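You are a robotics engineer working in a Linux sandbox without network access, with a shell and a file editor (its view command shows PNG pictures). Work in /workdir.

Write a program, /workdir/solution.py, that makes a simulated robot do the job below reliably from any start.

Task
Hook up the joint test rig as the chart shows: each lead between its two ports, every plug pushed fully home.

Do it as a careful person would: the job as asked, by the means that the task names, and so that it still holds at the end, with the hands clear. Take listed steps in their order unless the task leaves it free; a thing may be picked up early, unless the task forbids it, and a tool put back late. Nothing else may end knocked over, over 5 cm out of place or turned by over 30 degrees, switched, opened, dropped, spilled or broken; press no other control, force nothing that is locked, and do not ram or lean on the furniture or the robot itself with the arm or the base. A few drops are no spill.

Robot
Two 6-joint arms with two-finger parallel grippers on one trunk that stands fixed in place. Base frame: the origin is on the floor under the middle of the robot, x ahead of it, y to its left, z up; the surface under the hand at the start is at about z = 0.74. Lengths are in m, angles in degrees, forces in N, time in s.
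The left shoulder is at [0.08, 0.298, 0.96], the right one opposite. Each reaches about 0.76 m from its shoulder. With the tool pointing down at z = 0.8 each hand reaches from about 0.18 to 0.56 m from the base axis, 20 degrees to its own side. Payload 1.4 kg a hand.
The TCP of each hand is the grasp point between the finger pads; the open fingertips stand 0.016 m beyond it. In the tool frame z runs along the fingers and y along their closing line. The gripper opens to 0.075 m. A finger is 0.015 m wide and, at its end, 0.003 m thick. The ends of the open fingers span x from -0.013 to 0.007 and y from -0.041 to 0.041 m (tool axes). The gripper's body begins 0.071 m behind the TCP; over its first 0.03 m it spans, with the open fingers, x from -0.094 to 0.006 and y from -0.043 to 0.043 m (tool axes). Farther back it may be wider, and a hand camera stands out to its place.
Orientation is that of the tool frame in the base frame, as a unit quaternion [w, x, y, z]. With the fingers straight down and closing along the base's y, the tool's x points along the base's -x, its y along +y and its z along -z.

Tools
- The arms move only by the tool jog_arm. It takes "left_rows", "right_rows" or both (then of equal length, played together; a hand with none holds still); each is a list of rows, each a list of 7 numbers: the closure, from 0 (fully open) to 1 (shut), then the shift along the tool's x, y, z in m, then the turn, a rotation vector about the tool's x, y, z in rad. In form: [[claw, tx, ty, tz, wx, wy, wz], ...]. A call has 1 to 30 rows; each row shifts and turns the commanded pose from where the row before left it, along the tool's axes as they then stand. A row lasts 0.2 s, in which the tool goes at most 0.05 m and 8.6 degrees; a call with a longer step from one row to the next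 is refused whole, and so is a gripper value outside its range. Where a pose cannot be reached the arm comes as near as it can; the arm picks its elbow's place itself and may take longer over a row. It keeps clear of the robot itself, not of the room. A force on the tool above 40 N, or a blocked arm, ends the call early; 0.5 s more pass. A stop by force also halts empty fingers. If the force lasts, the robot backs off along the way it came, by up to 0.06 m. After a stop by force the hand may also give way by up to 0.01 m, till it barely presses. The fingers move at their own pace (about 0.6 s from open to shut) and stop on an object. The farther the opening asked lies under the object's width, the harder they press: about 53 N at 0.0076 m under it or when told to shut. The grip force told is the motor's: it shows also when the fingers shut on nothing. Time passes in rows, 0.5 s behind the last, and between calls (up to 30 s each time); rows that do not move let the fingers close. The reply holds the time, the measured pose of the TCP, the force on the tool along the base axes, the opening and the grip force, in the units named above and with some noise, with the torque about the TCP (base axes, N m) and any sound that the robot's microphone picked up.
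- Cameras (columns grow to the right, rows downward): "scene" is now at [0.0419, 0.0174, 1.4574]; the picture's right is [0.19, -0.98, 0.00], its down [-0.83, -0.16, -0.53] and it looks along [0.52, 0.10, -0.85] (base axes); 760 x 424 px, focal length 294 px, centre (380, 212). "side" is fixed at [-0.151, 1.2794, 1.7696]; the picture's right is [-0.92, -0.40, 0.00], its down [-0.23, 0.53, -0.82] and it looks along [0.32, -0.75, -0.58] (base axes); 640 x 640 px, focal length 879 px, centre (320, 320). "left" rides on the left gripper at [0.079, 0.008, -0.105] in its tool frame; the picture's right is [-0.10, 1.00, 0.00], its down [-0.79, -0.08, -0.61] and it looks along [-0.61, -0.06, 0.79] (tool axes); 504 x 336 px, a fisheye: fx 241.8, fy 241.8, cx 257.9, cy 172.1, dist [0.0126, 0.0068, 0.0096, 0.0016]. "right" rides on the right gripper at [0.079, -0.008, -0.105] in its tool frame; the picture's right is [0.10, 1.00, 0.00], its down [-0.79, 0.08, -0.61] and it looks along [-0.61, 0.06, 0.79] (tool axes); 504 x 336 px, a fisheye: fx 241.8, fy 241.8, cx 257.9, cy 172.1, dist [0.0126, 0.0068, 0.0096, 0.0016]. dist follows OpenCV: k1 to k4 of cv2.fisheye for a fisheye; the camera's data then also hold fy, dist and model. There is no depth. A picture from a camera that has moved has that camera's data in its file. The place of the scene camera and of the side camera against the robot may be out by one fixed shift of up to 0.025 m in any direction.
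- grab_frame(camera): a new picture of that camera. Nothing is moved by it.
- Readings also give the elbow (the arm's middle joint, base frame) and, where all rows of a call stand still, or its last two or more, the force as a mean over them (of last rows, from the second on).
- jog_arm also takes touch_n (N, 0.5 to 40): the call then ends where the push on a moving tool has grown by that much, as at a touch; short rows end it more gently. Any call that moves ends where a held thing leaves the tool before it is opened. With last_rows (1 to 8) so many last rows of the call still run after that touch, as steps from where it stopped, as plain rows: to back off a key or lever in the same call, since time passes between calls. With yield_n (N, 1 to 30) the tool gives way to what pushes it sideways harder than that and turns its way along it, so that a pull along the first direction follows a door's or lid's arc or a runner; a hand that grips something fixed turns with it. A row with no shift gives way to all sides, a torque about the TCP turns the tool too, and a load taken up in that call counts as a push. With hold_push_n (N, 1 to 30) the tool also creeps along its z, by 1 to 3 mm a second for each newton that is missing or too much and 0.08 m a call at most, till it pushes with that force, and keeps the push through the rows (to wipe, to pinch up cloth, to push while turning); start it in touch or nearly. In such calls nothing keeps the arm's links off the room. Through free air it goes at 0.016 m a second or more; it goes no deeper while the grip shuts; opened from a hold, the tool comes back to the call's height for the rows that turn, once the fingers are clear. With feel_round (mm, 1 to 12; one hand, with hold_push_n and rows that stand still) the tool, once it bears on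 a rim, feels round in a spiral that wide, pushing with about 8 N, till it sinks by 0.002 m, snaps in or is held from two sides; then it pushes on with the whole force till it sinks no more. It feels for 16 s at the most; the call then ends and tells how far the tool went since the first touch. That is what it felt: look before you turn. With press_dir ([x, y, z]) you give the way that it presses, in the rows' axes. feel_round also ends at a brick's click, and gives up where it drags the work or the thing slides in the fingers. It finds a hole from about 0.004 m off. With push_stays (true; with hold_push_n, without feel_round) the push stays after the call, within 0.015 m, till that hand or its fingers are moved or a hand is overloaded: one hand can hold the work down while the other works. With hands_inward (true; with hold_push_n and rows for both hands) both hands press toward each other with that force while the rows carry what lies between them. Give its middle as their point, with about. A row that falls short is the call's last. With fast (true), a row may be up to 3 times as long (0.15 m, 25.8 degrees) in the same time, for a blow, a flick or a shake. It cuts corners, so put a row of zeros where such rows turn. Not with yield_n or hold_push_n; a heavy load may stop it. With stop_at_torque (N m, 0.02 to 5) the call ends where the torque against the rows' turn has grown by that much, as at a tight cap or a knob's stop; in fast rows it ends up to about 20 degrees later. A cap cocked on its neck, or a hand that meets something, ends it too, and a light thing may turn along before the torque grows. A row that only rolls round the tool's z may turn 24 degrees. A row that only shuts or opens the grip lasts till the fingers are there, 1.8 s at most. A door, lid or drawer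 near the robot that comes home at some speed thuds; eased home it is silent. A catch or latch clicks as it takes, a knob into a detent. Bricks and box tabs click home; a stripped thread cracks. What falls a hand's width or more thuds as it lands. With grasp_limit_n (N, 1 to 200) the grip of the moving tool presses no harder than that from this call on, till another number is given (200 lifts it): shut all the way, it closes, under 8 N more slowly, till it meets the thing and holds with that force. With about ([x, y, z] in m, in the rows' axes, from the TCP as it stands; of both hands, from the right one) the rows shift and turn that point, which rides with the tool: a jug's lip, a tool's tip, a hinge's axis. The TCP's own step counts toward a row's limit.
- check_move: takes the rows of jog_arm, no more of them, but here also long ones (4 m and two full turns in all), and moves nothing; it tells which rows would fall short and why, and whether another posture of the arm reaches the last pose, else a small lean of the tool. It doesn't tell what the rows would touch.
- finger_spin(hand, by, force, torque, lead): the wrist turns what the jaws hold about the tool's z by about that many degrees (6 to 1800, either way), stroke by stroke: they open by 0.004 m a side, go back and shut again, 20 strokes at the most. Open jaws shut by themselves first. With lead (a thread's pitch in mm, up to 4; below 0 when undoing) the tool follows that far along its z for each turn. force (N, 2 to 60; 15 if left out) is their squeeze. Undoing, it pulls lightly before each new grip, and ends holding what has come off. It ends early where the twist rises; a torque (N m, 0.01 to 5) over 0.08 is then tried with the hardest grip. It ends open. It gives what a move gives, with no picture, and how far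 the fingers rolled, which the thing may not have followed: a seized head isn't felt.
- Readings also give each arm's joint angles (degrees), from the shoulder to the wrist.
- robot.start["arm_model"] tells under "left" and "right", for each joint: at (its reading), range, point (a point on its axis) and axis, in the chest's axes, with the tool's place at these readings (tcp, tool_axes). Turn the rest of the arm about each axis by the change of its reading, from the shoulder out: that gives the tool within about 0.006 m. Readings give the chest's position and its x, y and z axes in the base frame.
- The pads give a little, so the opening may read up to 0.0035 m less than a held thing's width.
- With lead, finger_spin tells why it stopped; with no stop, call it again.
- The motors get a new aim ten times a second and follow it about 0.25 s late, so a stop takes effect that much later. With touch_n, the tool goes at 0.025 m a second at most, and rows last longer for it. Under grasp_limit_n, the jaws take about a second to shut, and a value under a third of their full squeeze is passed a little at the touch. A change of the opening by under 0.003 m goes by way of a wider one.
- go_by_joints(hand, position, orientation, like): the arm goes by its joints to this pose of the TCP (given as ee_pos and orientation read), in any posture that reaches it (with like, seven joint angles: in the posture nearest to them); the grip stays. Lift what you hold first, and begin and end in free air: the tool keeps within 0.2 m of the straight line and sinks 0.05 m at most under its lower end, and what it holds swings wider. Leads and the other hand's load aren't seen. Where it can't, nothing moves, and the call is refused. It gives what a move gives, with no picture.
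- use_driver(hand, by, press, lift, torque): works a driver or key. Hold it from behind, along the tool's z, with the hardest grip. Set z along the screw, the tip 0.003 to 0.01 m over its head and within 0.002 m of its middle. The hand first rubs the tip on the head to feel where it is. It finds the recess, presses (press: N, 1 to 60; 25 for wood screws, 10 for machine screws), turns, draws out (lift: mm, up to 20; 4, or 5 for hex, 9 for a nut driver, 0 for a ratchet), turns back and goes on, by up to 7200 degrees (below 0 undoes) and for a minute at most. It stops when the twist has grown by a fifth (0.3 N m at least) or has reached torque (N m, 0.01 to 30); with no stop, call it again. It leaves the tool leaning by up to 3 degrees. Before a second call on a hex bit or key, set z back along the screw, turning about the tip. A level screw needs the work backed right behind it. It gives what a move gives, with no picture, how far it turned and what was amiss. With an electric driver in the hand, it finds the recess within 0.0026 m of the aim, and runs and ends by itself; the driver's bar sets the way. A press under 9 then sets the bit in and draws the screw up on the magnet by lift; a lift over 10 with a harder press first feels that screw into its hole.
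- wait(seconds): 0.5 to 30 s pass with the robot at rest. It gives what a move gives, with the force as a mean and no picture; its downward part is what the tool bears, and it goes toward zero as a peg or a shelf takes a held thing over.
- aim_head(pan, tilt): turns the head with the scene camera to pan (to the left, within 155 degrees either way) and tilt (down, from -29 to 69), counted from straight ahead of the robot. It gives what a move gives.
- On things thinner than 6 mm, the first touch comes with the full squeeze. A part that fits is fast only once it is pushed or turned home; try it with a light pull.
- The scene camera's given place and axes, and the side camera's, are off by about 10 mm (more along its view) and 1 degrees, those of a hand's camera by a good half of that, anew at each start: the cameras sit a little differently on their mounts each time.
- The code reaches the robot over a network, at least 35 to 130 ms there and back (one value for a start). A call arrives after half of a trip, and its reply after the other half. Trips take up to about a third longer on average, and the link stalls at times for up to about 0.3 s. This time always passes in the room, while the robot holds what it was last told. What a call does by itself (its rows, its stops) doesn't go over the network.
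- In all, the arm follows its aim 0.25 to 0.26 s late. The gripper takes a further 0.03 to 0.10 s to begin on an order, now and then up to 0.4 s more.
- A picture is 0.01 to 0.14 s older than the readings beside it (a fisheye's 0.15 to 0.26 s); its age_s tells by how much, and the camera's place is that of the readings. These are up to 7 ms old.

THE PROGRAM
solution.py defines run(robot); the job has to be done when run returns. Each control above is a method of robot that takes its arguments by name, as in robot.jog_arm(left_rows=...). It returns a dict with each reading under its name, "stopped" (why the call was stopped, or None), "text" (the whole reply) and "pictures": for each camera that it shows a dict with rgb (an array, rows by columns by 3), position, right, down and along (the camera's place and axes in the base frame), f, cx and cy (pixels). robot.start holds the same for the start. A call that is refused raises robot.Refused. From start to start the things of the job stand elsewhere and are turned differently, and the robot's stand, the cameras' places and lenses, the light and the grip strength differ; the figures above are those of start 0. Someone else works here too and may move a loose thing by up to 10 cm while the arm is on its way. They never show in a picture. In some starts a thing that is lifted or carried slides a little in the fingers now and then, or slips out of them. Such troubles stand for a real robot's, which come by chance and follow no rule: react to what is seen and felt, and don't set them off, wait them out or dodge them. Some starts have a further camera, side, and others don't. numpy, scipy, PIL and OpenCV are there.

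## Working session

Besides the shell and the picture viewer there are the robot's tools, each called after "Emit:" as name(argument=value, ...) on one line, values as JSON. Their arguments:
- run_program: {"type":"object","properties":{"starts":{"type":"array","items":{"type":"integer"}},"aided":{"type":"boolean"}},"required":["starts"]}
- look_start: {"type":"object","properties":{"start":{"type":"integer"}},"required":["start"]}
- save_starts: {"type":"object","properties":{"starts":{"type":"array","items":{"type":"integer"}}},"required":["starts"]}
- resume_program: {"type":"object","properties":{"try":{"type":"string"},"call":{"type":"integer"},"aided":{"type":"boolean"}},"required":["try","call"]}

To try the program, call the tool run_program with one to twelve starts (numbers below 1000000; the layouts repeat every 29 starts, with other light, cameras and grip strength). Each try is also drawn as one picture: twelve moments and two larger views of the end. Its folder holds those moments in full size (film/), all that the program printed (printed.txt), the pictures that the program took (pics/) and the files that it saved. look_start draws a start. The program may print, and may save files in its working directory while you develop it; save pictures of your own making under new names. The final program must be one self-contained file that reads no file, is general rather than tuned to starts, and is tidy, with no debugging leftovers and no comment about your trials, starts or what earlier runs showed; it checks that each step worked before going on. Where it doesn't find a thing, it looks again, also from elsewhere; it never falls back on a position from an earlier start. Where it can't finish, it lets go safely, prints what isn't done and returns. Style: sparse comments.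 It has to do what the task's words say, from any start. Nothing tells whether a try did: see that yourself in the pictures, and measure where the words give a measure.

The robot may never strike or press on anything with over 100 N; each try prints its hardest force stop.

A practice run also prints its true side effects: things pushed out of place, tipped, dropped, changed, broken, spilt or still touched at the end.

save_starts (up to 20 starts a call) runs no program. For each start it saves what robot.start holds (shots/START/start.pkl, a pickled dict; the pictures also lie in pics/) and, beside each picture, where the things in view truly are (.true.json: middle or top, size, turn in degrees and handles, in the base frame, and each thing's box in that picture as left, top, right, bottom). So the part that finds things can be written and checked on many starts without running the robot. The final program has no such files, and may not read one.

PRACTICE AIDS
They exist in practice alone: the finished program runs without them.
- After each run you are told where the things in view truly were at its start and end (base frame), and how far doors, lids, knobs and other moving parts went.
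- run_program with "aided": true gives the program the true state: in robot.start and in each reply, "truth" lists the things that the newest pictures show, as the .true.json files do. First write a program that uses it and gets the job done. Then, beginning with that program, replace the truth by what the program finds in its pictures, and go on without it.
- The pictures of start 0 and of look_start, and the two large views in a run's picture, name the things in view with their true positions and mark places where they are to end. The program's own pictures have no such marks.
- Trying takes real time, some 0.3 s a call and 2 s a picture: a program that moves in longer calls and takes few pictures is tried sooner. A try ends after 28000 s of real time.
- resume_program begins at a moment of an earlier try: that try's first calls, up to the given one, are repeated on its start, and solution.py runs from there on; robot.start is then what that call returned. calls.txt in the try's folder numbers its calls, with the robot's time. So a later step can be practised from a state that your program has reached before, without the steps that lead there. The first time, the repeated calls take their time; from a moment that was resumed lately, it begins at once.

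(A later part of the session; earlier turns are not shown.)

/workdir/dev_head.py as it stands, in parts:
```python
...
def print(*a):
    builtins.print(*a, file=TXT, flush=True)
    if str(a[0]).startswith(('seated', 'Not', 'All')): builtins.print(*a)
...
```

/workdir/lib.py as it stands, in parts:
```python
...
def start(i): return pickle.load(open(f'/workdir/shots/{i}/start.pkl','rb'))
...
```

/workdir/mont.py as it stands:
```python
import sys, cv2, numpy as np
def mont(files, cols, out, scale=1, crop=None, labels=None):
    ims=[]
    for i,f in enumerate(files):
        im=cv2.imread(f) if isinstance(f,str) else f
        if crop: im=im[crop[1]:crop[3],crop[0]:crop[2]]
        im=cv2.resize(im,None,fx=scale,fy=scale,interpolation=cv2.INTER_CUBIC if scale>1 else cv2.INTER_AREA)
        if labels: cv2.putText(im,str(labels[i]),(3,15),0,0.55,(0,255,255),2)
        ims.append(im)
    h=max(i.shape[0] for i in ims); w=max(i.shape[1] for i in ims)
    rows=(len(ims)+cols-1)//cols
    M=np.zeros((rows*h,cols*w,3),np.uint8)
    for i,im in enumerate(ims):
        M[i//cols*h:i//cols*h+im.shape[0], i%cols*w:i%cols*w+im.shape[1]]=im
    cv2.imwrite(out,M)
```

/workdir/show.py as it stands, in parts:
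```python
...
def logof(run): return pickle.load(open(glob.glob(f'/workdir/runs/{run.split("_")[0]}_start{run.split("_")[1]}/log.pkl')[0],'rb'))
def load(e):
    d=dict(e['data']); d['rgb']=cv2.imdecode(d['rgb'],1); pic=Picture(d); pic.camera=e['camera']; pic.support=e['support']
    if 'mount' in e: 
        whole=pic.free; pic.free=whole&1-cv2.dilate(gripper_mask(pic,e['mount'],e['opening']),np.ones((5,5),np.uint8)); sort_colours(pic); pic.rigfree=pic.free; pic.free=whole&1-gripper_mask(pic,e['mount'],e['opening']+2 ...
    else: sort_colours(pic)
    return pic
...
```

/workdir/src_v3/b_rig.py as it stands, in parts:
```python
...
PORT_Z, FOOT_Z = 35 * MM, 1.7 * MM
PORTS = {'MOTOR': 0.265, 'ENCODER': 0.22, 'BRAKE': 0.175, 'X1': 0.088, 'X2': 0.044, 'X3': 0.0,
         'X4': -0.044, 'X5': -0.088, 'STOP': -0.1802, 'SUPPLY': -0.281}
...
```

View /workdir/v/a.png

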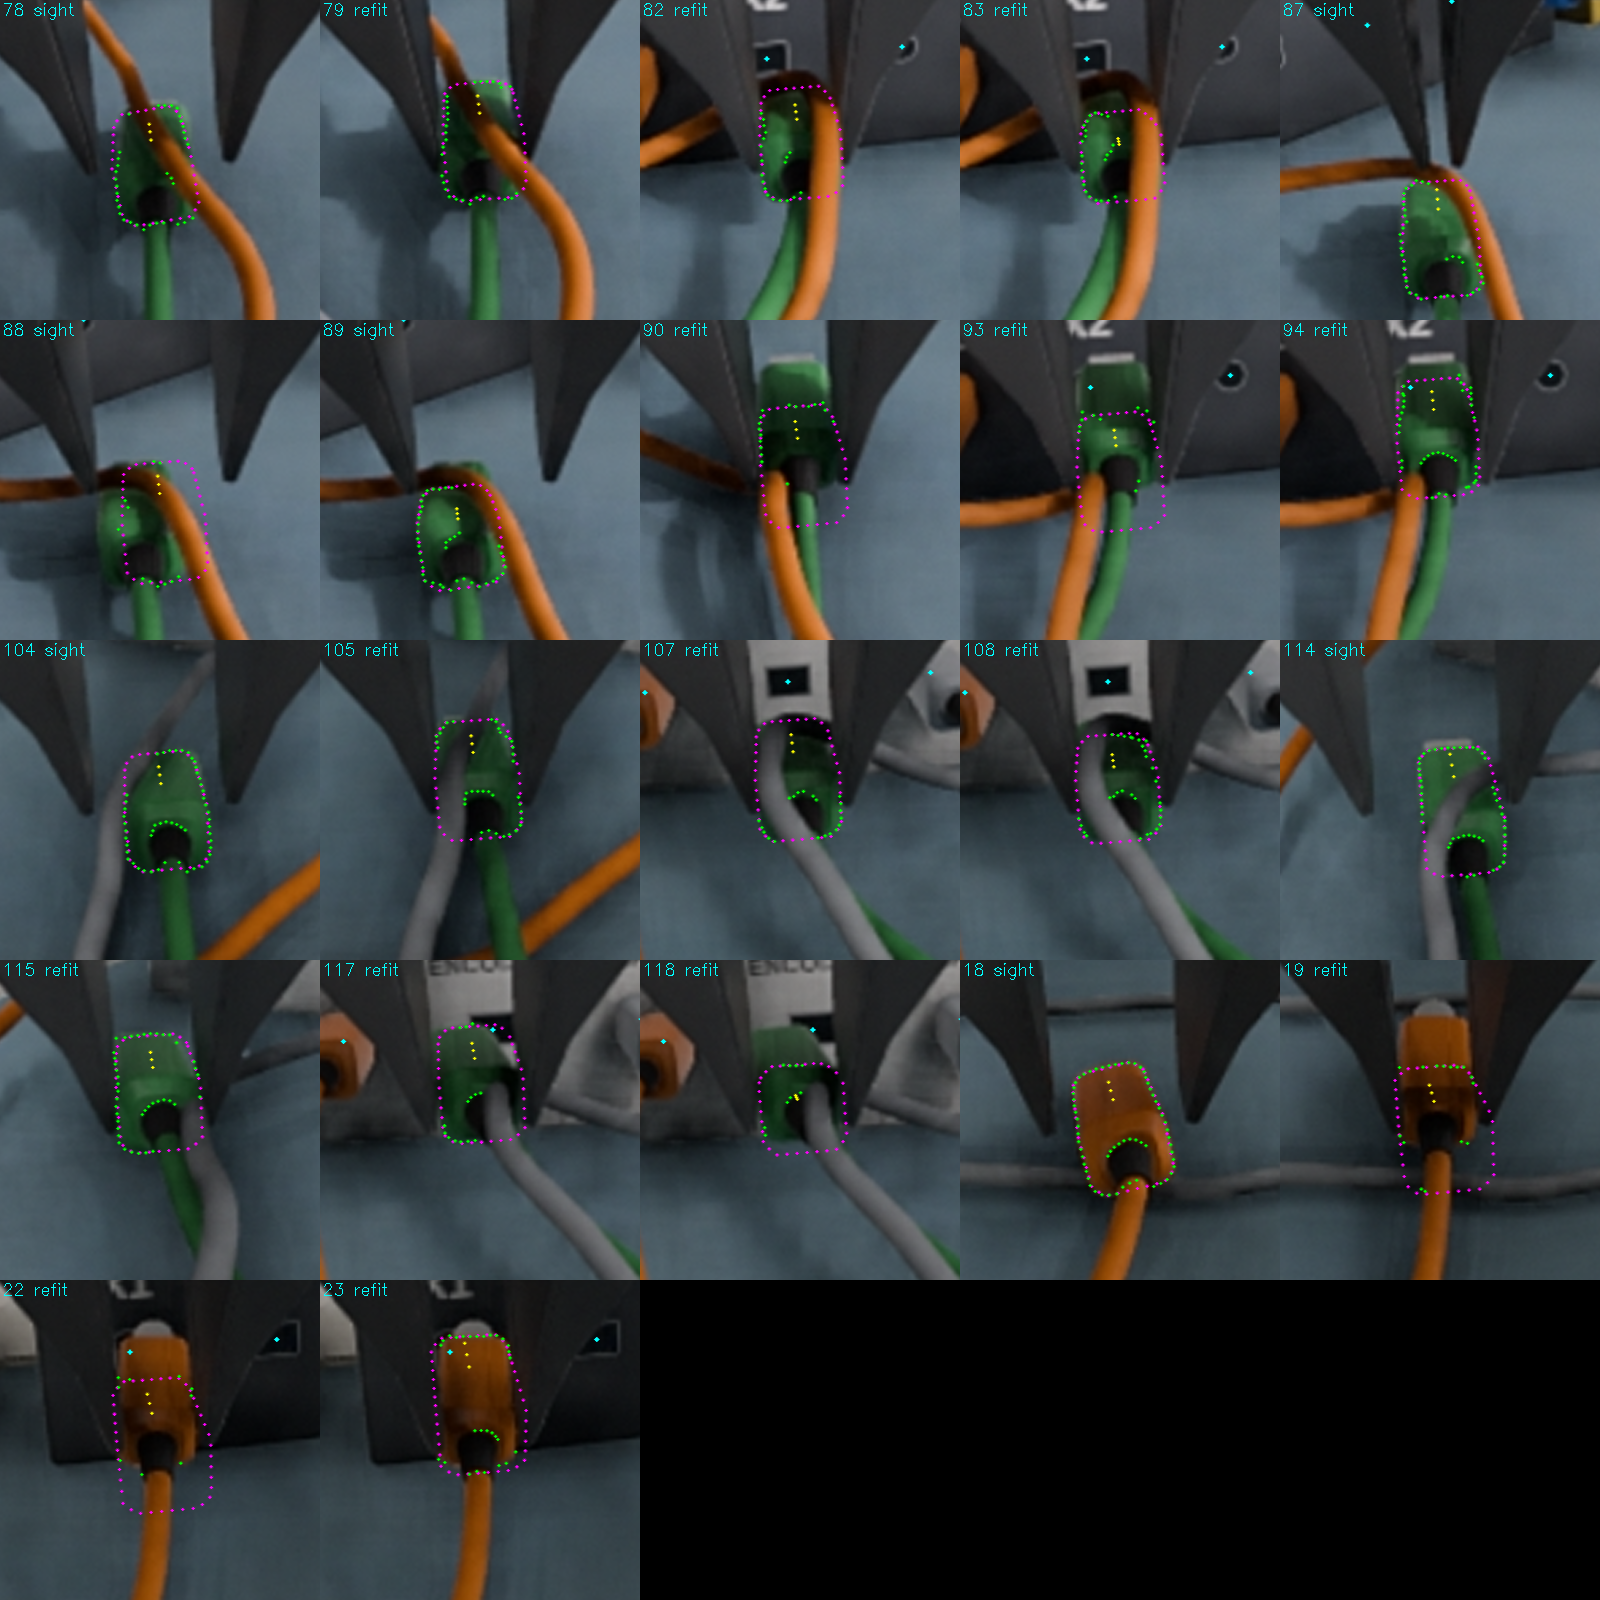

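```bash
cd /workdir && grep -n -A45 'right yellow X4 \[-86' runs/021_start6/log.txt | cut -c1-150 | grep -v -E 'creep|top|hang|down s'; grep -n -A48 'right blue SUPPLY \[-102' runs/021_start9/log.txt | cut -c1-150| grep -v -E 'creep'; grep -n -B14 'blocked' runs/021_start16/log.txt | cut -c1-170
```

```text
241:right yellow X4 [-86.6 -259.2 8.3 0.0 0.0 26.0]
242-  133 c432 t801 sight s0.70 body 0.81 relief 0.00 plug [-86.2 -256.8 9.7 -1.1 -5.2 23.8]
243-  grip 2 3.97 [0.4  0.76 0.01]
244-  134 c434 t805 sight s0.77 body 0.80 relief 1.00 plug [-85.4 -256.8 8.6 1.4 -0.3 22.0]
245-  135 c436 t808 sight s0.73 body 0.74 relief 1.00 plug [-85.6 -256.2 8.7 1.3 -0.2 22.5]
246-  136 c444 t816 sight s0.80 body 0.86 relief 1.00 plug [-85.2 -256.6 8.4 1.1 0.0 22.3]
252-  width 16.0
254-  138 c451 t824 held s0.80 held [-3.4 -0.2 -2.5 -0.3 1.6 -0.8] plug [-83.9 -258.3 8.6 -0.3 0.6 21.8]
258-  142 c461 t854 held s0.73 held [-3.4 -0.2 -2.5 -0.3 1.6 -0.8] plug [-38.2 -53.3 26.6 -1.0 0.5 -0.8]
259-  143 c466 t860 held s0.78 held [-3.4 -0.2 -2.5 -0.3 1.6 -0.8] plug [-24.4 -45.6 28.0 -0.4 0.7 0.1]
260-  before [-12.96  -5.77  -4.05]
261-  land [-13.07  -4.33  -4.46]
262-  144 c473 t869 held s0.76 held [-3.4 -0.2 -2.5 -0.3 1.6 -0.8] plug [-12.4 -50.4 29.4 -1.4 2.0 0.2]
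263-  145 c479 t877 held s0.76 held [-2.8 -0.2 -2.7 -0.3 1.6 -0.8] plug [-18.7 -50.9 30.1 -0.2 0.3 -0.8]
264-  before [-14.83  -0.96  -4.6 ]
265-  land [-12.35  -3.83  -4.22]
266-  146 c486 t887 held s0.78 held [-2.8 -0.2 -2.7 -0.3 1.6 -0.8] plug [-11.8 -47.6 28.7 -0.6 1.9 0.4]
267-  147 c492 t894 held s0.76 held [-2.7 -0.2 -2.8 -0.3 1.6 -0.8] plug [-19.8 -44.5 30.3 -0.1 0.1 -0.2]
268-  before [-13.08  -5.33  -1.77]
269-  land [-12.25  -3.42  -6.31]
270-  148 c499 t904 held s0.77 held [-2.7 -0.2 -2.8 -0.3 1.6 -0.8] plug [-11.7 -46.6 27.4 -0.9 1.8 0.4]
271-  149 c505 t912 held s0.78 held [-2.7 -0.2 -2.8 -0.3 1.6 -0.8] plug [-17.9 -50.0 32.9 0.0 0.2 -0.4]
272-  before [-13.95  -0.54  -0.82]
273-  land [-11.53  -2.94  -6.46]
274-  150 c512 t922 held s0.77 held [-2.7 -0.2 -2.8 -0.3 1.6 -0.8] plug [-11.7 -47.0 29.4 -0.7 1.9 0.6]
275-  151 c518 t929 held s0.79 held [-2.7 -0.2 -2.8 -0.3 1.6 -0.8] plug [-19.1 -43.1 32.1 -0.1 0.0 -0.3]
276-  before [-13.38  -3.64  -1.81]
277-  land [-12.69  -3.35  -4.96]
278-  152 c525 t939 held s0.80 held [-2.7 -0.2 -2.8 -0.3 1.6 -0.8] plug [-11.7 -46.1 29.2 -1.2 1.6 0.4]
279-  153 c531 t946 held s0.76 held [-2.7 -0.2 -2.8 -0.3 1.6 -0.8] plug [-21.0 -46.4 31.7 -0.3 0.1 -0.2]
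280-  before [-14.16  -3.28  -2.78]
281-  land [-13.93  -3.37  -5.53]
282-  154 c538 t956 held s0.76 held [-2.7 -0.2 -2.8 -0.3 1.6 -0.8] plug [-11.8 -48.9 29.2 -1.1 1.7 0.4]
283-  giving up: the plug does not enter
284-  lay down at [-84.5 -150.0 8.4 0.0 0.0 0.0]
285-  155 c546 t972 survey s0.00 loose  scores 
286-  order 0.1 yellow
27:right blue SUPPLY [-102.0 -193.7 8.3 0.0 0.0 -19.0]
28-  15 c63 t139 sight s0.63 body 1.00 relief 0.00 plug [-101.2 -196.0 8.8 2.2 -5.5 -24.9]
29-  grip 0 1.55 [0.   0.   0.91]
30-  16 c65 t143 sight s0.80 body 0.93 relief 1.00 plug [-99.9 -196.2 7.2 2.1 2.7 -23.1]
31-  17 c67 t146 sight s0.83 body 0.93 relief 1.00 plug [-99.7 -196.4 7.2 1.8 2.8 -23.3]
32-  18 c71 t150 sight s0.82 body 0.67 relief 1.00 plug [-99.3 -195.9 7.0 1.5 2.7 -22.8]
37-  width 15.6
38-  19 c77 t157 refit s0.84 body 0.37 relief 0.00 change [0.2 0.1 3.6 -0.0 -5.6 -0.0]
39-  20 c77 t157 refit s0.84 body 0.19 relief 0.00 change [1.4 -0.0 0.0 0.0 2.1 -0.0]
40-  21 c77 t157 held s0.84 held [-1.0 0.0 -1.5 0.0 0.3 0.0] plug [-98.6 -194.1 7.4 0.3 2.6 -22.8]
41-  22 c79 t163 refit s0.80 body 0.28 relief 1.00 change [0.7 -0.6 1.0 0.0 3.3 0.3]
42-  23 c79 t163 held s0.80 held [-0.3 -0.6 -0.5 0.0 3.6 0.3] plug [-41.1 -281.7 33.7 -0.3 3.7 0.4]
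43-  24 c84 t169 held s0.76 held [-0.3 -0.6 -0.5 0.0 3.6 0.3] plug [-21.3 -278.6 35.0 -0.2 0.1 0.2]
44-  before [-16.03  -0.28  -1.18]
45-  land [-15.12   0.1   -1.9 ]
46-  25 c91 t179 held s0.76 held [-0.3 -0.6 -0.5 0.0 3.6 0.3] plug [-11.7 -280.4 32.8 0.0 0.7 0.4]
47-  26 c97 t187 held s0.75 held [-0.3 -0.6 -0.5 0.0 3.6 0.3] plug [-21.1 -279.0 36.2 -0.1 -0.3 -0.1]
48-  before [-16.19   0.25  -1.95]
49-  land [-14.84  -0.24  -2.23]
50-  27 c104 t197 held s0.77 held [-0.3 -0.6 -0.5 0.0 3.6 0.3] plug [-11.7 -280.5 33.0 -0.1 1.0 0.4]
51-  28 c110 t205 held s0.77 held [-0.3 -0.6 -0.5 0.0 3.6 0.3] plug [-20.4 -280.3 35.0 -0.1 -0.6 -0.2]
52-  before [-15.39   0.18  -0.25]
53-  land [-14.31  -0.18  -0.29]
54-  29 c117 t215 held s0.76 held [-0.3 -0.6 -0.5 0.0 3.6 0.3] plug [-11.2 -280.4 32.9 -0.4 0.9 0.3]
55-  30 c123 t223 held s0.77 held [-0.7 -0.6 -0.3 0.0 3.6 0.3] plug [-21.6 -280.2 37.9 -0.0 -0.1 -0.2]
56-  before [-16.27   0.09  -2.89]
57-  land [-15.01   0.09  -2.77]
58-  31 c130 t233 held s0.77 held [-0.7 -0.6 -0.3 0.0 3.6 0.3] plug [-12.1 -280.5 33.3 -0.1 0.8 0.2]
59-  32 c136 t241 held s0.77 held [-0.3 -0.6 -0.5 0.0 3.6 0.3] plug [-21.1 -279.3 34.9 0.3 -0.2 -0.1]
60-  before [-16.43  -1.01  -1.71]
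61-  land [-14.45  -0.89  -1.67]
62-  33 c143 t251 held s0.75 held [-0.3 -0.6 -0.5 0.0 3.6 0.3] plug [-11.4 -280.3 33.3 -0.4 0.8 0.0]
63-  34 c149 t259 held s0.76 held [-0.6 -0.6 -0.4 0.0 3.6 0.3] plug [-19.8 -281.5 37.2 0.0 -0.4 -0.2]
64-  before [-16.2    1.73  -1.32]
65-  land [-14.27   1.58  -1.57]
66-  35 c156 t270 held s0.78 held [-0.6 -0.6 -0.4 0.0 3.6 0.3] plug [-12.0 -280.6 33.4 -0.3 0.7 0.4]
67-  giving up: the plug does not enter
68-  lay down at [-84.5 -270.0 8.3 0.0 0.0 0.0]
69-  36 c164 t297 survey s0.00 loose  scores gre0.48
70-  order 1.9 grey orange green yellow blue
71-right blue SUPPLY [-79.8 -287.5 8.3 0.0 0.0 -38.0]
72-  37 c166 t311 sight s0.80 body 1.00 relief 0.00 plug [-77.5 -284.8 8.0 2.7 -3.3 -34.2]
73-  grip 0 1.0 [0. 0. 0.]
74-  38 c168 t315 sight s0.68 body 0.91 relief 1.00 plug [-77.1 -285.5 7.1 1.7 3.7 -33.2]
75-  39 c170 t318 sight s0.76 body 0.95 relief 1.00 plug [-77.3 -285.5 7.2 1.6 3.8 -33.2]
186-  land [-9.83  1.25 -0.37]
187-  109 c339 t629 refit s0.90 body 0.79 relief 0.00 change [0.1 0.0 -0.0 0.0 0.1 -0.0]
188-  110 c339 t629 held s0.90 held [-0.6 -1.2 0.4 0.8 2.3 -2.2] plug [-9.2 222.3 33.5 -0.0 0.7 0.2]
189-  push 21 False
190-  111 c342 t635 refit s0.87 body 0.79 relief 0.00 change [0.0 -0.0 0.1 0.0 -0.2 -0.1]
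191-  112 c342 t635 held s0.87 held [-0.6 -1.2 0.5 0.8 2.0 -2.2] plug [-25.9 223.1 24.9 0.2 4.8 0.2]
192-  113 c348 t643 refit s0.88 body 0.77 relief 0.00 change [0.0 -0.1 -0.0 0.0 0.0 -0.1]
193-  114 c348 t643 held s0.88 held [-0.6 -1.2 0.4 0.7 2.3 -2.2] plug [-20.5 213.4 36.0 -0.1 -0.0 -0.4]
194-  before [-15.33  -0.68  -0.74]
195-  land [-11.51  -0.82  -0.55]
196-  115 c355 t653 refit s0.88 body 0.81 relief 0.00 change [0.0 -0.0 0.0 0.0 0.0 -0.1]
197-  116 c355 t653 held s0.88 held [-0.5 -1.3 0.4 0.8 2.3 -2.3] plug [-8.0 218.0 32.3 -0.1 0.3 -0.2]
198-  push 21 False
199-  push 25 False
200:  giving up: stopped in row 9 (left hand): the arm was blocked; the commanded pose is now the measured one
```

```bash
cd /workdir && sed -n 160,186p runs/021_start16/log.txt | cut -c1-170; python show.py 021_6 "[138,142,143,144]" 021_9 "[18,19,22,25]" 021_16 "[104,105,106,107,110,112,116]" 2.7
```

```text
  91 c291 t555 refit s0.86 body 0.67 relief 0.00 change [0.0 -0.0 -0.0 0.1 0.2 -0.2]
  92 c291 t555 held s0.86 held [-1.0 -0.9 1.0 0.6 -1.8 -1.6] plug [-8.4 219.4 32.5 0.0 0.4 -0.4]
  push 21 False
  93 c294 t562 refit s0.88 body 0.61 relief 0.00 change [0.1 -0.0 -0.2 0.1 1.2 -0.1]
  94 c294 t562 held s0.88 held [-0.9 -0.9 0.8 0.7 -0.6 -1.6] plug [-29.0 220.4 20.2 0.3 7.1 -0.5]
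  95 c300 t570 refit s0.91 body 0.73 relief 0.00 change [0.0 -0.1 -0.1 0.0 0.5 -0.2]
  96 c300 t570 held s0.91 held [-1.0 -1.0 0.8 0.7 -1.3 -1.7] plug [-20.3 217.2 33.2 -0.1 0.5 0.0]
  before [-14.93  -0.07  -0.67]
  land [-10.12   1.32  -1.13]
  97 c307 t580 refit s0.88 body 0.80 relief 0.00 change [0.2 -0.0 -0.1 0.0 2.0 -0.1]
  98 c307 t580 held s0.88 held [-0.8 -1.0 0.7 0.7 0.7 -1.8] plug [-9.6 221.1 30.9 0.0 2.8 0.0]
  push 21 False
  99 c310 t586 refit s0.89 body 0.72 relief 0.00 change [0.1 0.1 -0.2 0.0 0.7 -0.0]
  100 c310 t586 held s0.89 held [-0.7 -0.9 0.5 0.7 1.4 -1.8] plug [-23.4 222.0 21.3 0.1 5.7 0.1]
  101 c316 t594 refit s0.89 body 0.79 relief 0.00 change [0.1 -0.1 -0.2 0.0 0.8 -0.1]
  102 c316 t594 held s0.89 held [-0.7 -1.1 0.5 0.7 1.5 -1.9] plug [-23.4 216.1 35.5 0.1 1.0 -0.4]
  before [-12.3   -0.52   2.66]
  land [-12.45   0.83  -1.63]
  103 c323 t604 refit s0.86 body 0.81 relief 0.00 change [0.1 -0.0 -0.0 0.0 0.3 -0.2]
  104 c323 t604 held s0.86 held [-0.7 -1.1 0.5 0.7 1.8 -2.0] plug [-8.7 219.6 33.6 -0.3 0.8 -0.3]
  push 21 False
  105 c326 t610 refit s0.88 body 0.81 relief 0.00 change [0.0 -0.0 -0.0 -0.0 -0.1 -0.1]
  106 c326 t610 held s0.88 held [-0.6 -1.1 0.5 0.7 1.7 -2.1] plug [-25.2 219.8 22.4 -0.0 4.9 -0.4]
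  107 c332 t619 refit s0.88 body 0.81 relief 0.00 change [0.0 -0.1 -0.1 0.0 0.4 -0.1]
  108 c332 t619 held s0.88 held [-0.6 -1.2 0.4 0.7 2.2 -2.2] plug [-21.6 216.9 35.5 -0.0 0.2 -0.3]
  before [-14.28  -1.01  -0.79]
  land [-9.83  1.25 -0.37]
```

View /workdir/v/a.png

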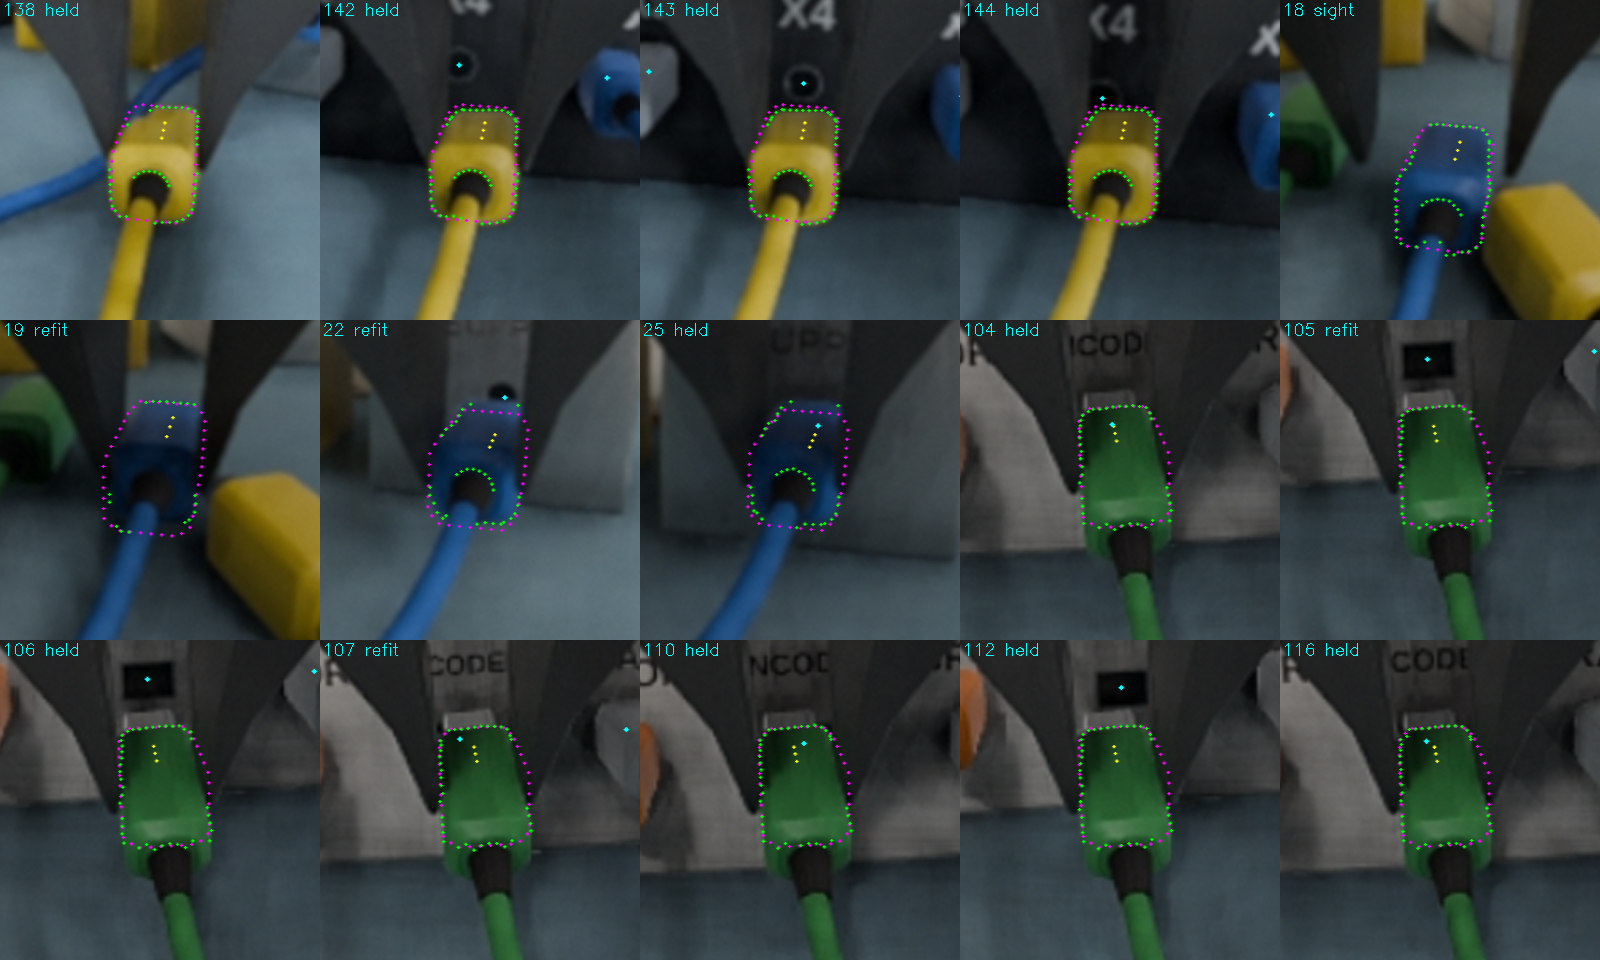

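```bash
cd /workdir && sed -n 140,160p runs/021_start16/log.txt | cut -c1-170; python show.py 021_16 "[15,16,17,18,19,82,83,84,85,86,87,88]" 2.7; cp v/a.png v/b.png; python show.py 021_6 "[132,139,140,141,155]" 1.75; python - <<'E'
import cv2,numpy as np
a=cv2.imread('/workdir/v/a.png');b=cv2.imread('/workdir/v/b.png')
w=max(a.shape[1],b.shape[1]); f=lambda i:np.pad(i,((0,0),(0,w-i.shape[1]),(0,0)))
cv2.imwrite('/workdir/v/a.png',np.vstack([f(b),f(a)]))
E
```

```text
  creep 0.7 [ 1.45 -1.93  2.24]
  creep 0 [ 1.1  -0.97  0.78]
  width 15.6
  79 c261 t511 refit s0.91 body 0.85 relief 1.00 change [-0.3 -0.4 -0.0 0.4 -0.5 -0.6]
  80 c261 t511 held s0.91 held [-1.6 -0.4 -1.4 0.4 -0.0 -0.6] plug [-109.4 180.4 7.3 0.0 2.9 32.7]
  81 c263 t515 refit s0.85 body 0.73 relief 0.00 change [0.4 -0.1 2.4 -0.0 -2.7 -0.4]
  82 c263 t515 held s0.85 held [-1.2 -0.6 1.0 0.3 -2.7 -0.9] plug [-42.3 219.3 35.5 -0.1 -2.1 0.5]
  83 c268 t521 refit s0.88 body 0.68 relief 0.00 change [0.1 -0.1 0.2 0.1 0.2 -0.1]
  84 c268 t521 held s0.88 held [-1.1 -0.6 1.2 0.4 -2.5 -1.1] plug [-22.2 216.8 36.5 0.1 0.2 -0.5]
  before [-15.27  -0.87   0.45]
  land [-9.18  0.22 -0.47]
  85 c275 t531 refit s0.85 body 0.67 relief 0.00 change [0.1 -0.1 0.0 0.1 0.1 -0.2]
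  86 c275 t531 held s0.85 held [-1.0 -0.7 1.3 0.5 -2.4 -1.3] plug [-8.3 219.6 32.5 -0.1 0.3 -0.5]
  push 21 False
  87 c278 t537 refit s0.86 body 0.66 relief 0.00 change [0.1 -0.1 -0.3 0.0 1.3 -0.1]
  88 c278 t537 held s0.86 held [-0.9 -0.7 0.9 0.5 -1.1 -1.3] plug [-27.9 220.5 20.9 0.2 6.8 -0.4]
  89 c284 t545 refit s0.89 body 0.63 relief 0.00 change [-0.0 -0.1 -0.3 0.0 0.4 -0.1]
  90 c284 t545 held s0.89 held [-1.1 -0.8 1.0 0.5 -2.0 -1.4] plug [-22.4 216.0 34.9 0.2 0.1 -0.3]
  before [-14.29  -0.53  -0.4 ]
  land [-10.88   0.76  -1.  ]
  91 c291 t555 refit s0.86 body 0.67 relief 0.00 change [0.0 -0.0 -0.0 0.1 0.2 -0.2]
```

View /workdir/v/a.png

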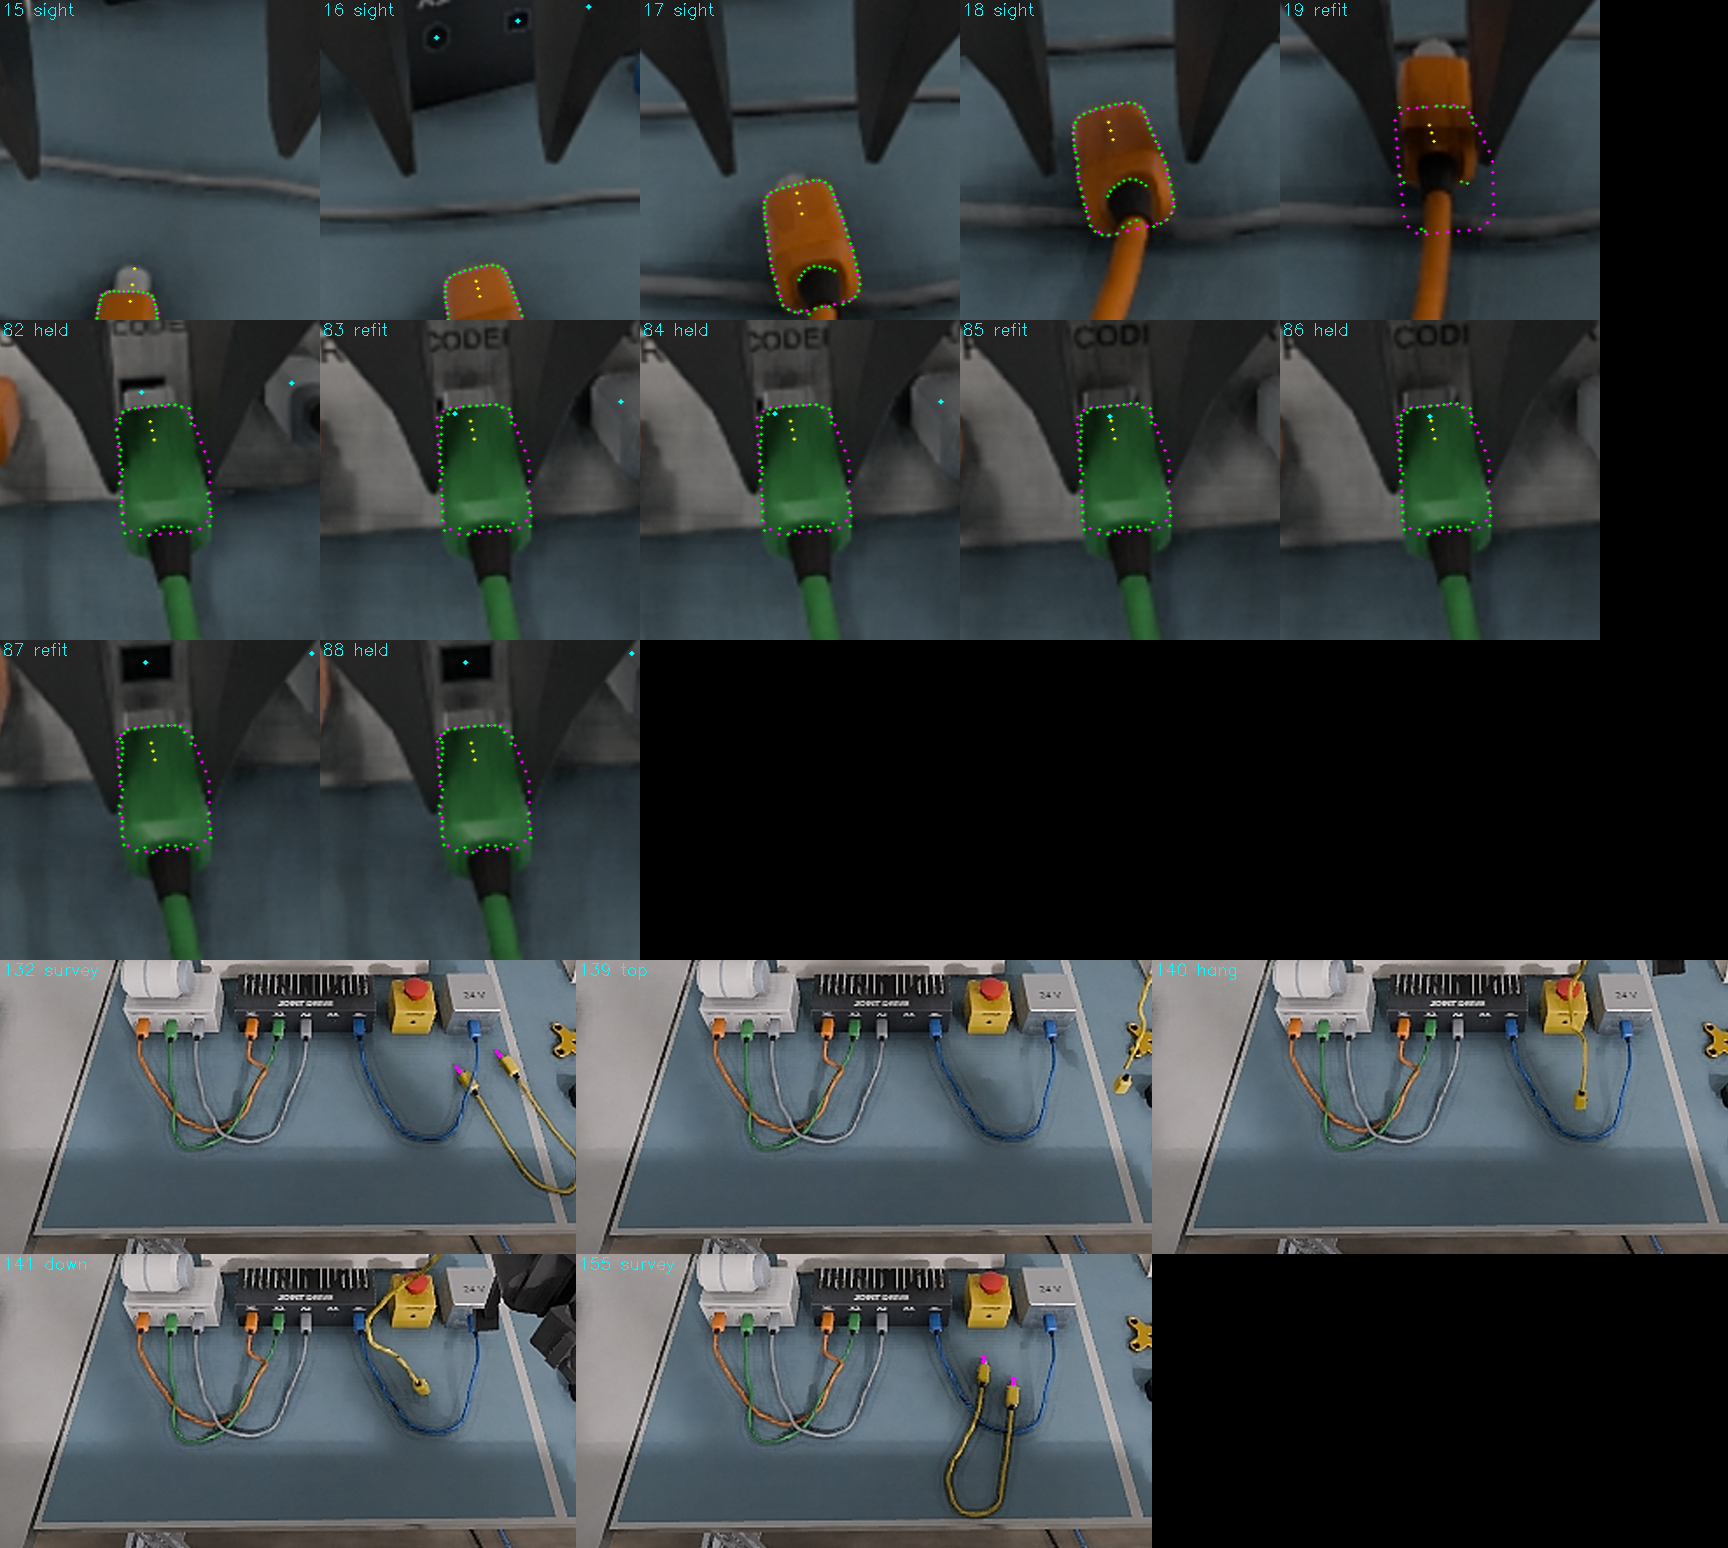

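```bash
cd /workdir && sed -n 246,260p runs/021_start6/log.txt | cut -c1-220; cat > t50.py <<'E'
from show import *
L=logof('021_6')
for k in [136,138,142,143,145,147,149]+list(range(156,172)):
    e=L[k]
    if 'q' in e: print(k,e['tag'],np.degrees(e['q']).round(1),np.degrees(e['q']-e['aim']).round(2),e['force'])
E
python t50.py; grep -h -i -E 'short|reach' runs/021_start*/log.txt | cut -c1-250 | sort | uniq -c | head
```

```text
  136 c444 t816 sight s0.80 body 0.86 relief 1.00 plug [-85.2 -256.6 8.4 1.1 0.0 22.3]
  creep 3 [ 3.02 -0.44  4.61]
  creep 0.7 [ 3.46 -0.16  3.01]
  creep 0 [ 3.85 -0.76  1.16]
  creep 0 [ 4.08 -0.4   1.02]
  creep 0 [ 5.8  -0.18  1.1 ]
  width 16.0
  137 c451 t824 refit s0.80 body 0.74 relief 1.00 change [-0.5 -0.2 -1.2 -0.3 1.0 -0.8]
  138 c451 t824 held s0.80 held [-3.4 -0.2 -2.5 -0.3 1.6 -0.8] plug [-83.9 -258.3 8.6 -0.3 0.6 21.8]
  139 c454 t835 top s0.00 
  140 c456 t840 hang s0.00 
  141 c458 t846 down s0.00 
  142 c461 t854 held s0.73 held [-3.4 -0.2 -2.5 -0.3 1.6 -0.8] plug [-38.2 -53.3 26.6 -1.0 0.5 -0.8]
  143 c466 t860 held s0.78 held [-3.4 -0.2 -2.5 -0.3 1.6 -0.8] plug [-24.4 -45.6 28.0 -0.4 0.7 0.1]
  before [-12.96  -5.77  -4.05]
136 sight [  3.9  30.2 126.6  -4.   79.7 -16.2] [-0.04  0.23 -0.23 -0.22 -0.2  -0.12] [-1.0, 0.8, 4.2]
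138 held [  3.8  31.6 125.6  -4.8  79.8 -16. ] [-0.35 -0.1  -0.11 -0.19 -0.08 -0.06] [-1.9, 0.9, 3.9]
142 held [ 34.1  48.2  87.4  19.9 110.2  27.6] [-0.61  0.95 -0.18 -0.36  0.25 -0.19] [-1.9, -0.9, -0.2]
143 held [ 33.5  50.8  81.9  22.3 108.8  26.6] [-0.12  0.71  0.01  0.03 -0.18 -0.21] [-2.6, -1.3, -0.3]
145 held [ 32.9  50.7  81.8  21.7 109.2  26.8] [-0.65  0.68 -0.24  0.14  0.13 -0.08] [-2.4, -1.1, -0.4]
147 held [ 33.6  51.   81.3  21.6 109.3  26.8] [ 0.06  0.7  -0.75  0.38  0.07 -0.14] [-2.2, -2.2, 1.0]
149 held [ 32.8  50.5  81.7  21.8 108.9  26.4] [-0.74  0.52 -0.15  0.07 -0.38 -0.5 ] [-2.3, -1.2, -0.2]
156 sight [19.5 50.3 61.1 68.9 91.2  5.3] [ 0.14 -0.22 -0.6   0.17 -0.02 -0.13] [0.0, -0.4, 0.9]
157 sight [ 26.7  27.3 115.9  12.  113.9  32.1] [-0.07  0.47 -0.03  0.38 -0.76 -0.49] [-0.5, 0.3, -0.6]
158 sight [ 24.2  34.8 108.6  18.5 107.7  32.2] [ 0.08  0.13  0.38 -0.55  0.18  0.24] [-0.6, -0.2, 0.7]
159 sight [ 24.   37.4 108.7  16.2 107.   31.5] [ 0.07  0.07 -0.11  0.05 -0.23 -0.2 ] [1.0, 0.5, 0.7]
160 refit [ 24.   38.3 108.6  15.6 106.9  31.5] [-0.09 -0.06  0.07 -0.1  -0.16 -0.1 ] [0.1, 0.6, 0.6]
161 held [ 24.   38.3 108.6  15.6 106.9  31.5] [-0.09 -0.06  0.07 -0.1  -0.16 -0.1 ] [0.1, 0.6, 0.6]
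165 held [ 34.5  48.5  84.6  24.5 108.2  28.6] [-0.11  0.01  0.2   0.01 -0.1   0.18] [-1.1, -1.5, -0.2]
166 held [ 33.3  51.6  78.2  27.3 107.7  27.3] [-0.01  0.18 -0.32  0.36  0.   -0.21] [-2.9, -1.2, 0.0]
167 held [ 32.1  54.5  72.8  28.8 107.1  26.7] [-0.23  0.03 -0.09 -0.52 -0.29  0.05] [-5.5, -0.7, -0.9]
168 held [ 32.1  55.1  71.8  29.1 106.7  26.3] [ 0.13 -0.22  0.71 -0.48 -0.63 -0.21] [4.2, 0.1, -2.5]
170 sight [20.  43.2 75.6 67.8 90.5  5. ] [ 0.03  0.27 -0.14  0.03 -0.02 -0.22] [-0.1, -0.3, 0.2]
171 sight [ 29.5  28.7 109.2  41.4 121.   74.6] [ 0.05  0.53  0.29 -0.15 -0.97 -0.2 ] [-0.1, 0.6, 0.1]
      1   giving up: the arm fell short
      1 TROUBLE the arm fell short
```

```bash
cd /workdir && cat > t51.py <<'E'
from show import *
import re
for s in [0,2,4,5,6,9,16,18]:
    L=logof(f'021_{s}'); out=[]
    for k,e in enumerate(L):
        if e['tag']=='held' and -0.05<e['plug'][0,3]<-0.033 and e['plug'][2,3]>0.02:
            y=e['plug'][1,3]; p=min(PORTS,key=lambda n:abs(PORTS[n]-y)); out.append(f"{p[:3]}({(y-PORTS[p])*1e3:.0f},{(e['plug'][2,3]-PORT_Z)*1e3:.0f})")
    print(s,' '.join(out))
E
python t51.py; cat lib.py | head -30; python - <<'E'
import pickle
s=pickle.load(open('/workdir/shots/6/start.pkl','rb')); print(s['text'][:1500])
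E
```

```text
0 X5(-3,-2) SUP(2,-1) MOT(-0,-1) X1(-2,-2) BRA(1,-2) X3(-2,-2) X2(-6,2) X2(-4,-3) ENC(-4,-4) STO(0,-1) X4(0,-4)
2 BRA(-1,-2) X3(1,-0) SUP(2,0) X5(3,-2) ENC(0,-2) X2(-2,-2)
4 BRA(-2,-2) X3(-4,-2) X1(-0,-1) MOT(1,0) ENC(-3,-0) X2(-2,-1) STO(1,-2) X4(6,-3) X5(-0,-1) SUP(-2,-3)
5 X1(1,-2) MOT(-2,-6) X2(-1,-1) ENC(1,-3) SUP(2,-2) X5(-2,-4) X3(0,-1) BRA(1,-2) X4(-3,-2) STO(-1,-2)
6 SUP(3,1) X5(1,-5) X1(1,-0) MOT(-1,1) ENC(-2,1) X2(-2,-4) X3(3,-2) BRA(-0,1) X4(-9,-8) X4(-1,-3) STO(2,-1)
9 X5(1,-2) SUP(-1,-1) SUP(-0,-2) X3(-1,-4) BRA(2,-2) X2(-3,-1) ENC(0,-4) X1(0,-1) MOT(-0,-3) X4(1,-1) STO(-2,-3)
16 MOT(4,-2) X1(-2,-2) X3(4,-2) BRA(3,-0) X2(1,-1) ENC(-1,1) ENC(1,-3) SUP(-1,-2) X5(0,-3) STO(-4,-2) X4(-1,0)
18 X1(-1,-1) MOT(1,-2) ENC(-2,-1) ENC(3,-13) ENC(-1,-4) X2(-1,-3) SUP(2,-2) X5(2,-5) X3(3,-2) BRA(1,-2) X4(-3,-2) STO(2,-0)
import glob, pickle, json, sys, time
exec(''.join(open(f).read() for f in sorted(glob.glob('/workdir/src/*.py'))))
from mont import mont
np.set_printoptions(suppress=True, linewidth=200, precision=2)
def start(i): return pickle.load(open(f'/workdir/shots/{i}/start.pkl','rb'))
def truth(i):
    th={}
    for f in glob.glob(f'/workdir/shots/{i}/pics/*.true.json'):
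        for t in json.load(open(f))['things']: th[(t['name'],tuple(t['centre']))]=t
    return list(th.values())
def canvas(pic,s=2): return cv2.resize(pic.raw[...,::-1],None,fx=s,fy=s,interpolation=cv2.INTER_CUBIC)
def dots(im,px,c,s=2,r=1):
    for p in np.atleast_2d(px):
        if np.all(np.abs(p)<3000): cv2.circle(im,tuple(np.round(((p+.5)*s-.5)*16).astype(int).tolist()),r*16,c,-1,cv2.LINE_AA,4)
def draw_rig(im,pic,cam,s=2,taken=()):
    m=rig_marks(pic,cam,taken,2); T=inverse(cam)
    dots(im,pic.project(apply(T,rig_outline(pic,cam)[0])),(255,0,255),s)
    e=np.abs(m.errors(pic,T)); dots(im,m.pixels[e<1.2],(0,255,0),s); dots(im,m.pixels[e>=1.2],(0,0,255),s)
    dots(im,pic.project(apply(T,np.array([port_point(n) for n in PORTS]))),(255,255,0),s)
def load_pic(path):
    d=json.load(open(path[:-4]+'.json')); d={k:(np.array(v) if isinstance(v,list) else v) for k,v in d.items()}
    d['rgb']=cv2.imread(path)[...,::-1].copy(); return d
def views007(starts=(0,5,6,9,16,28)):
    for i in starts:
        log=pickle.load(open(f'/workdir/runs/007_start{i}/log.pkl','rb'))
        for k,s in enumerate(log['shots']):
            side=s[0]; pic=Picture(s[1]['pictures'][side]); op=s[2][side+'_gripper_width']
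            pic.free &= 1-cv2.dilate(gripper_mask(pic,s[5],op),np.ones((5,5),np.uint8))
            pic.camera,pic.support,pic.truth,pic.rec=pose((0,0,.0032))@s[6],s[7],s[1]['truth'],s
            yield i,k,pic
clock: 0.0
left_ee_pos: [0.3036, 0.1346, 0.9852]
left_orientation: [0.0, 0.006, 1.0, -0.006]
left_ft_force: [-0.4, 0.0, 0.8]
left_torque: [-0.01, -0.01, -0.01]
left_gripper_width: 0.0751
left_grip_force: 0.1
left_joint angles: [29.6, 12.8, 0.0, 89.2, 77.7, 89.4, 28.9]
left_elbow: [0.1287, 0.2592, 1.2171]
right_ee_pos: [0.2419, -0.1183, 1.0252]
right_orientation: [-0.01, -0.006, 1.0, -0.001]
right_ft_force: [0.1, -0.5, -0.4]
right_torque: [0.02, 0.0, 0.02]
right_gripper_width: 0.075
right_grip_force: 0.1
right_joint angles: [38.5, 5.5, 0.0, 88.7, 86.7, 89.4, 37.9]
right_elbow: [0.096, -0.273, 1.2253]
chest position: [-0.0001, -0.0002, 0.9603]
chest axes: [[1.0, -0.0004, 0.0], [0.0004, 1.0, 0.0], [0.0, 0.0, 1.0]]
head pan, tilt: [-16.4, 65.7]
```

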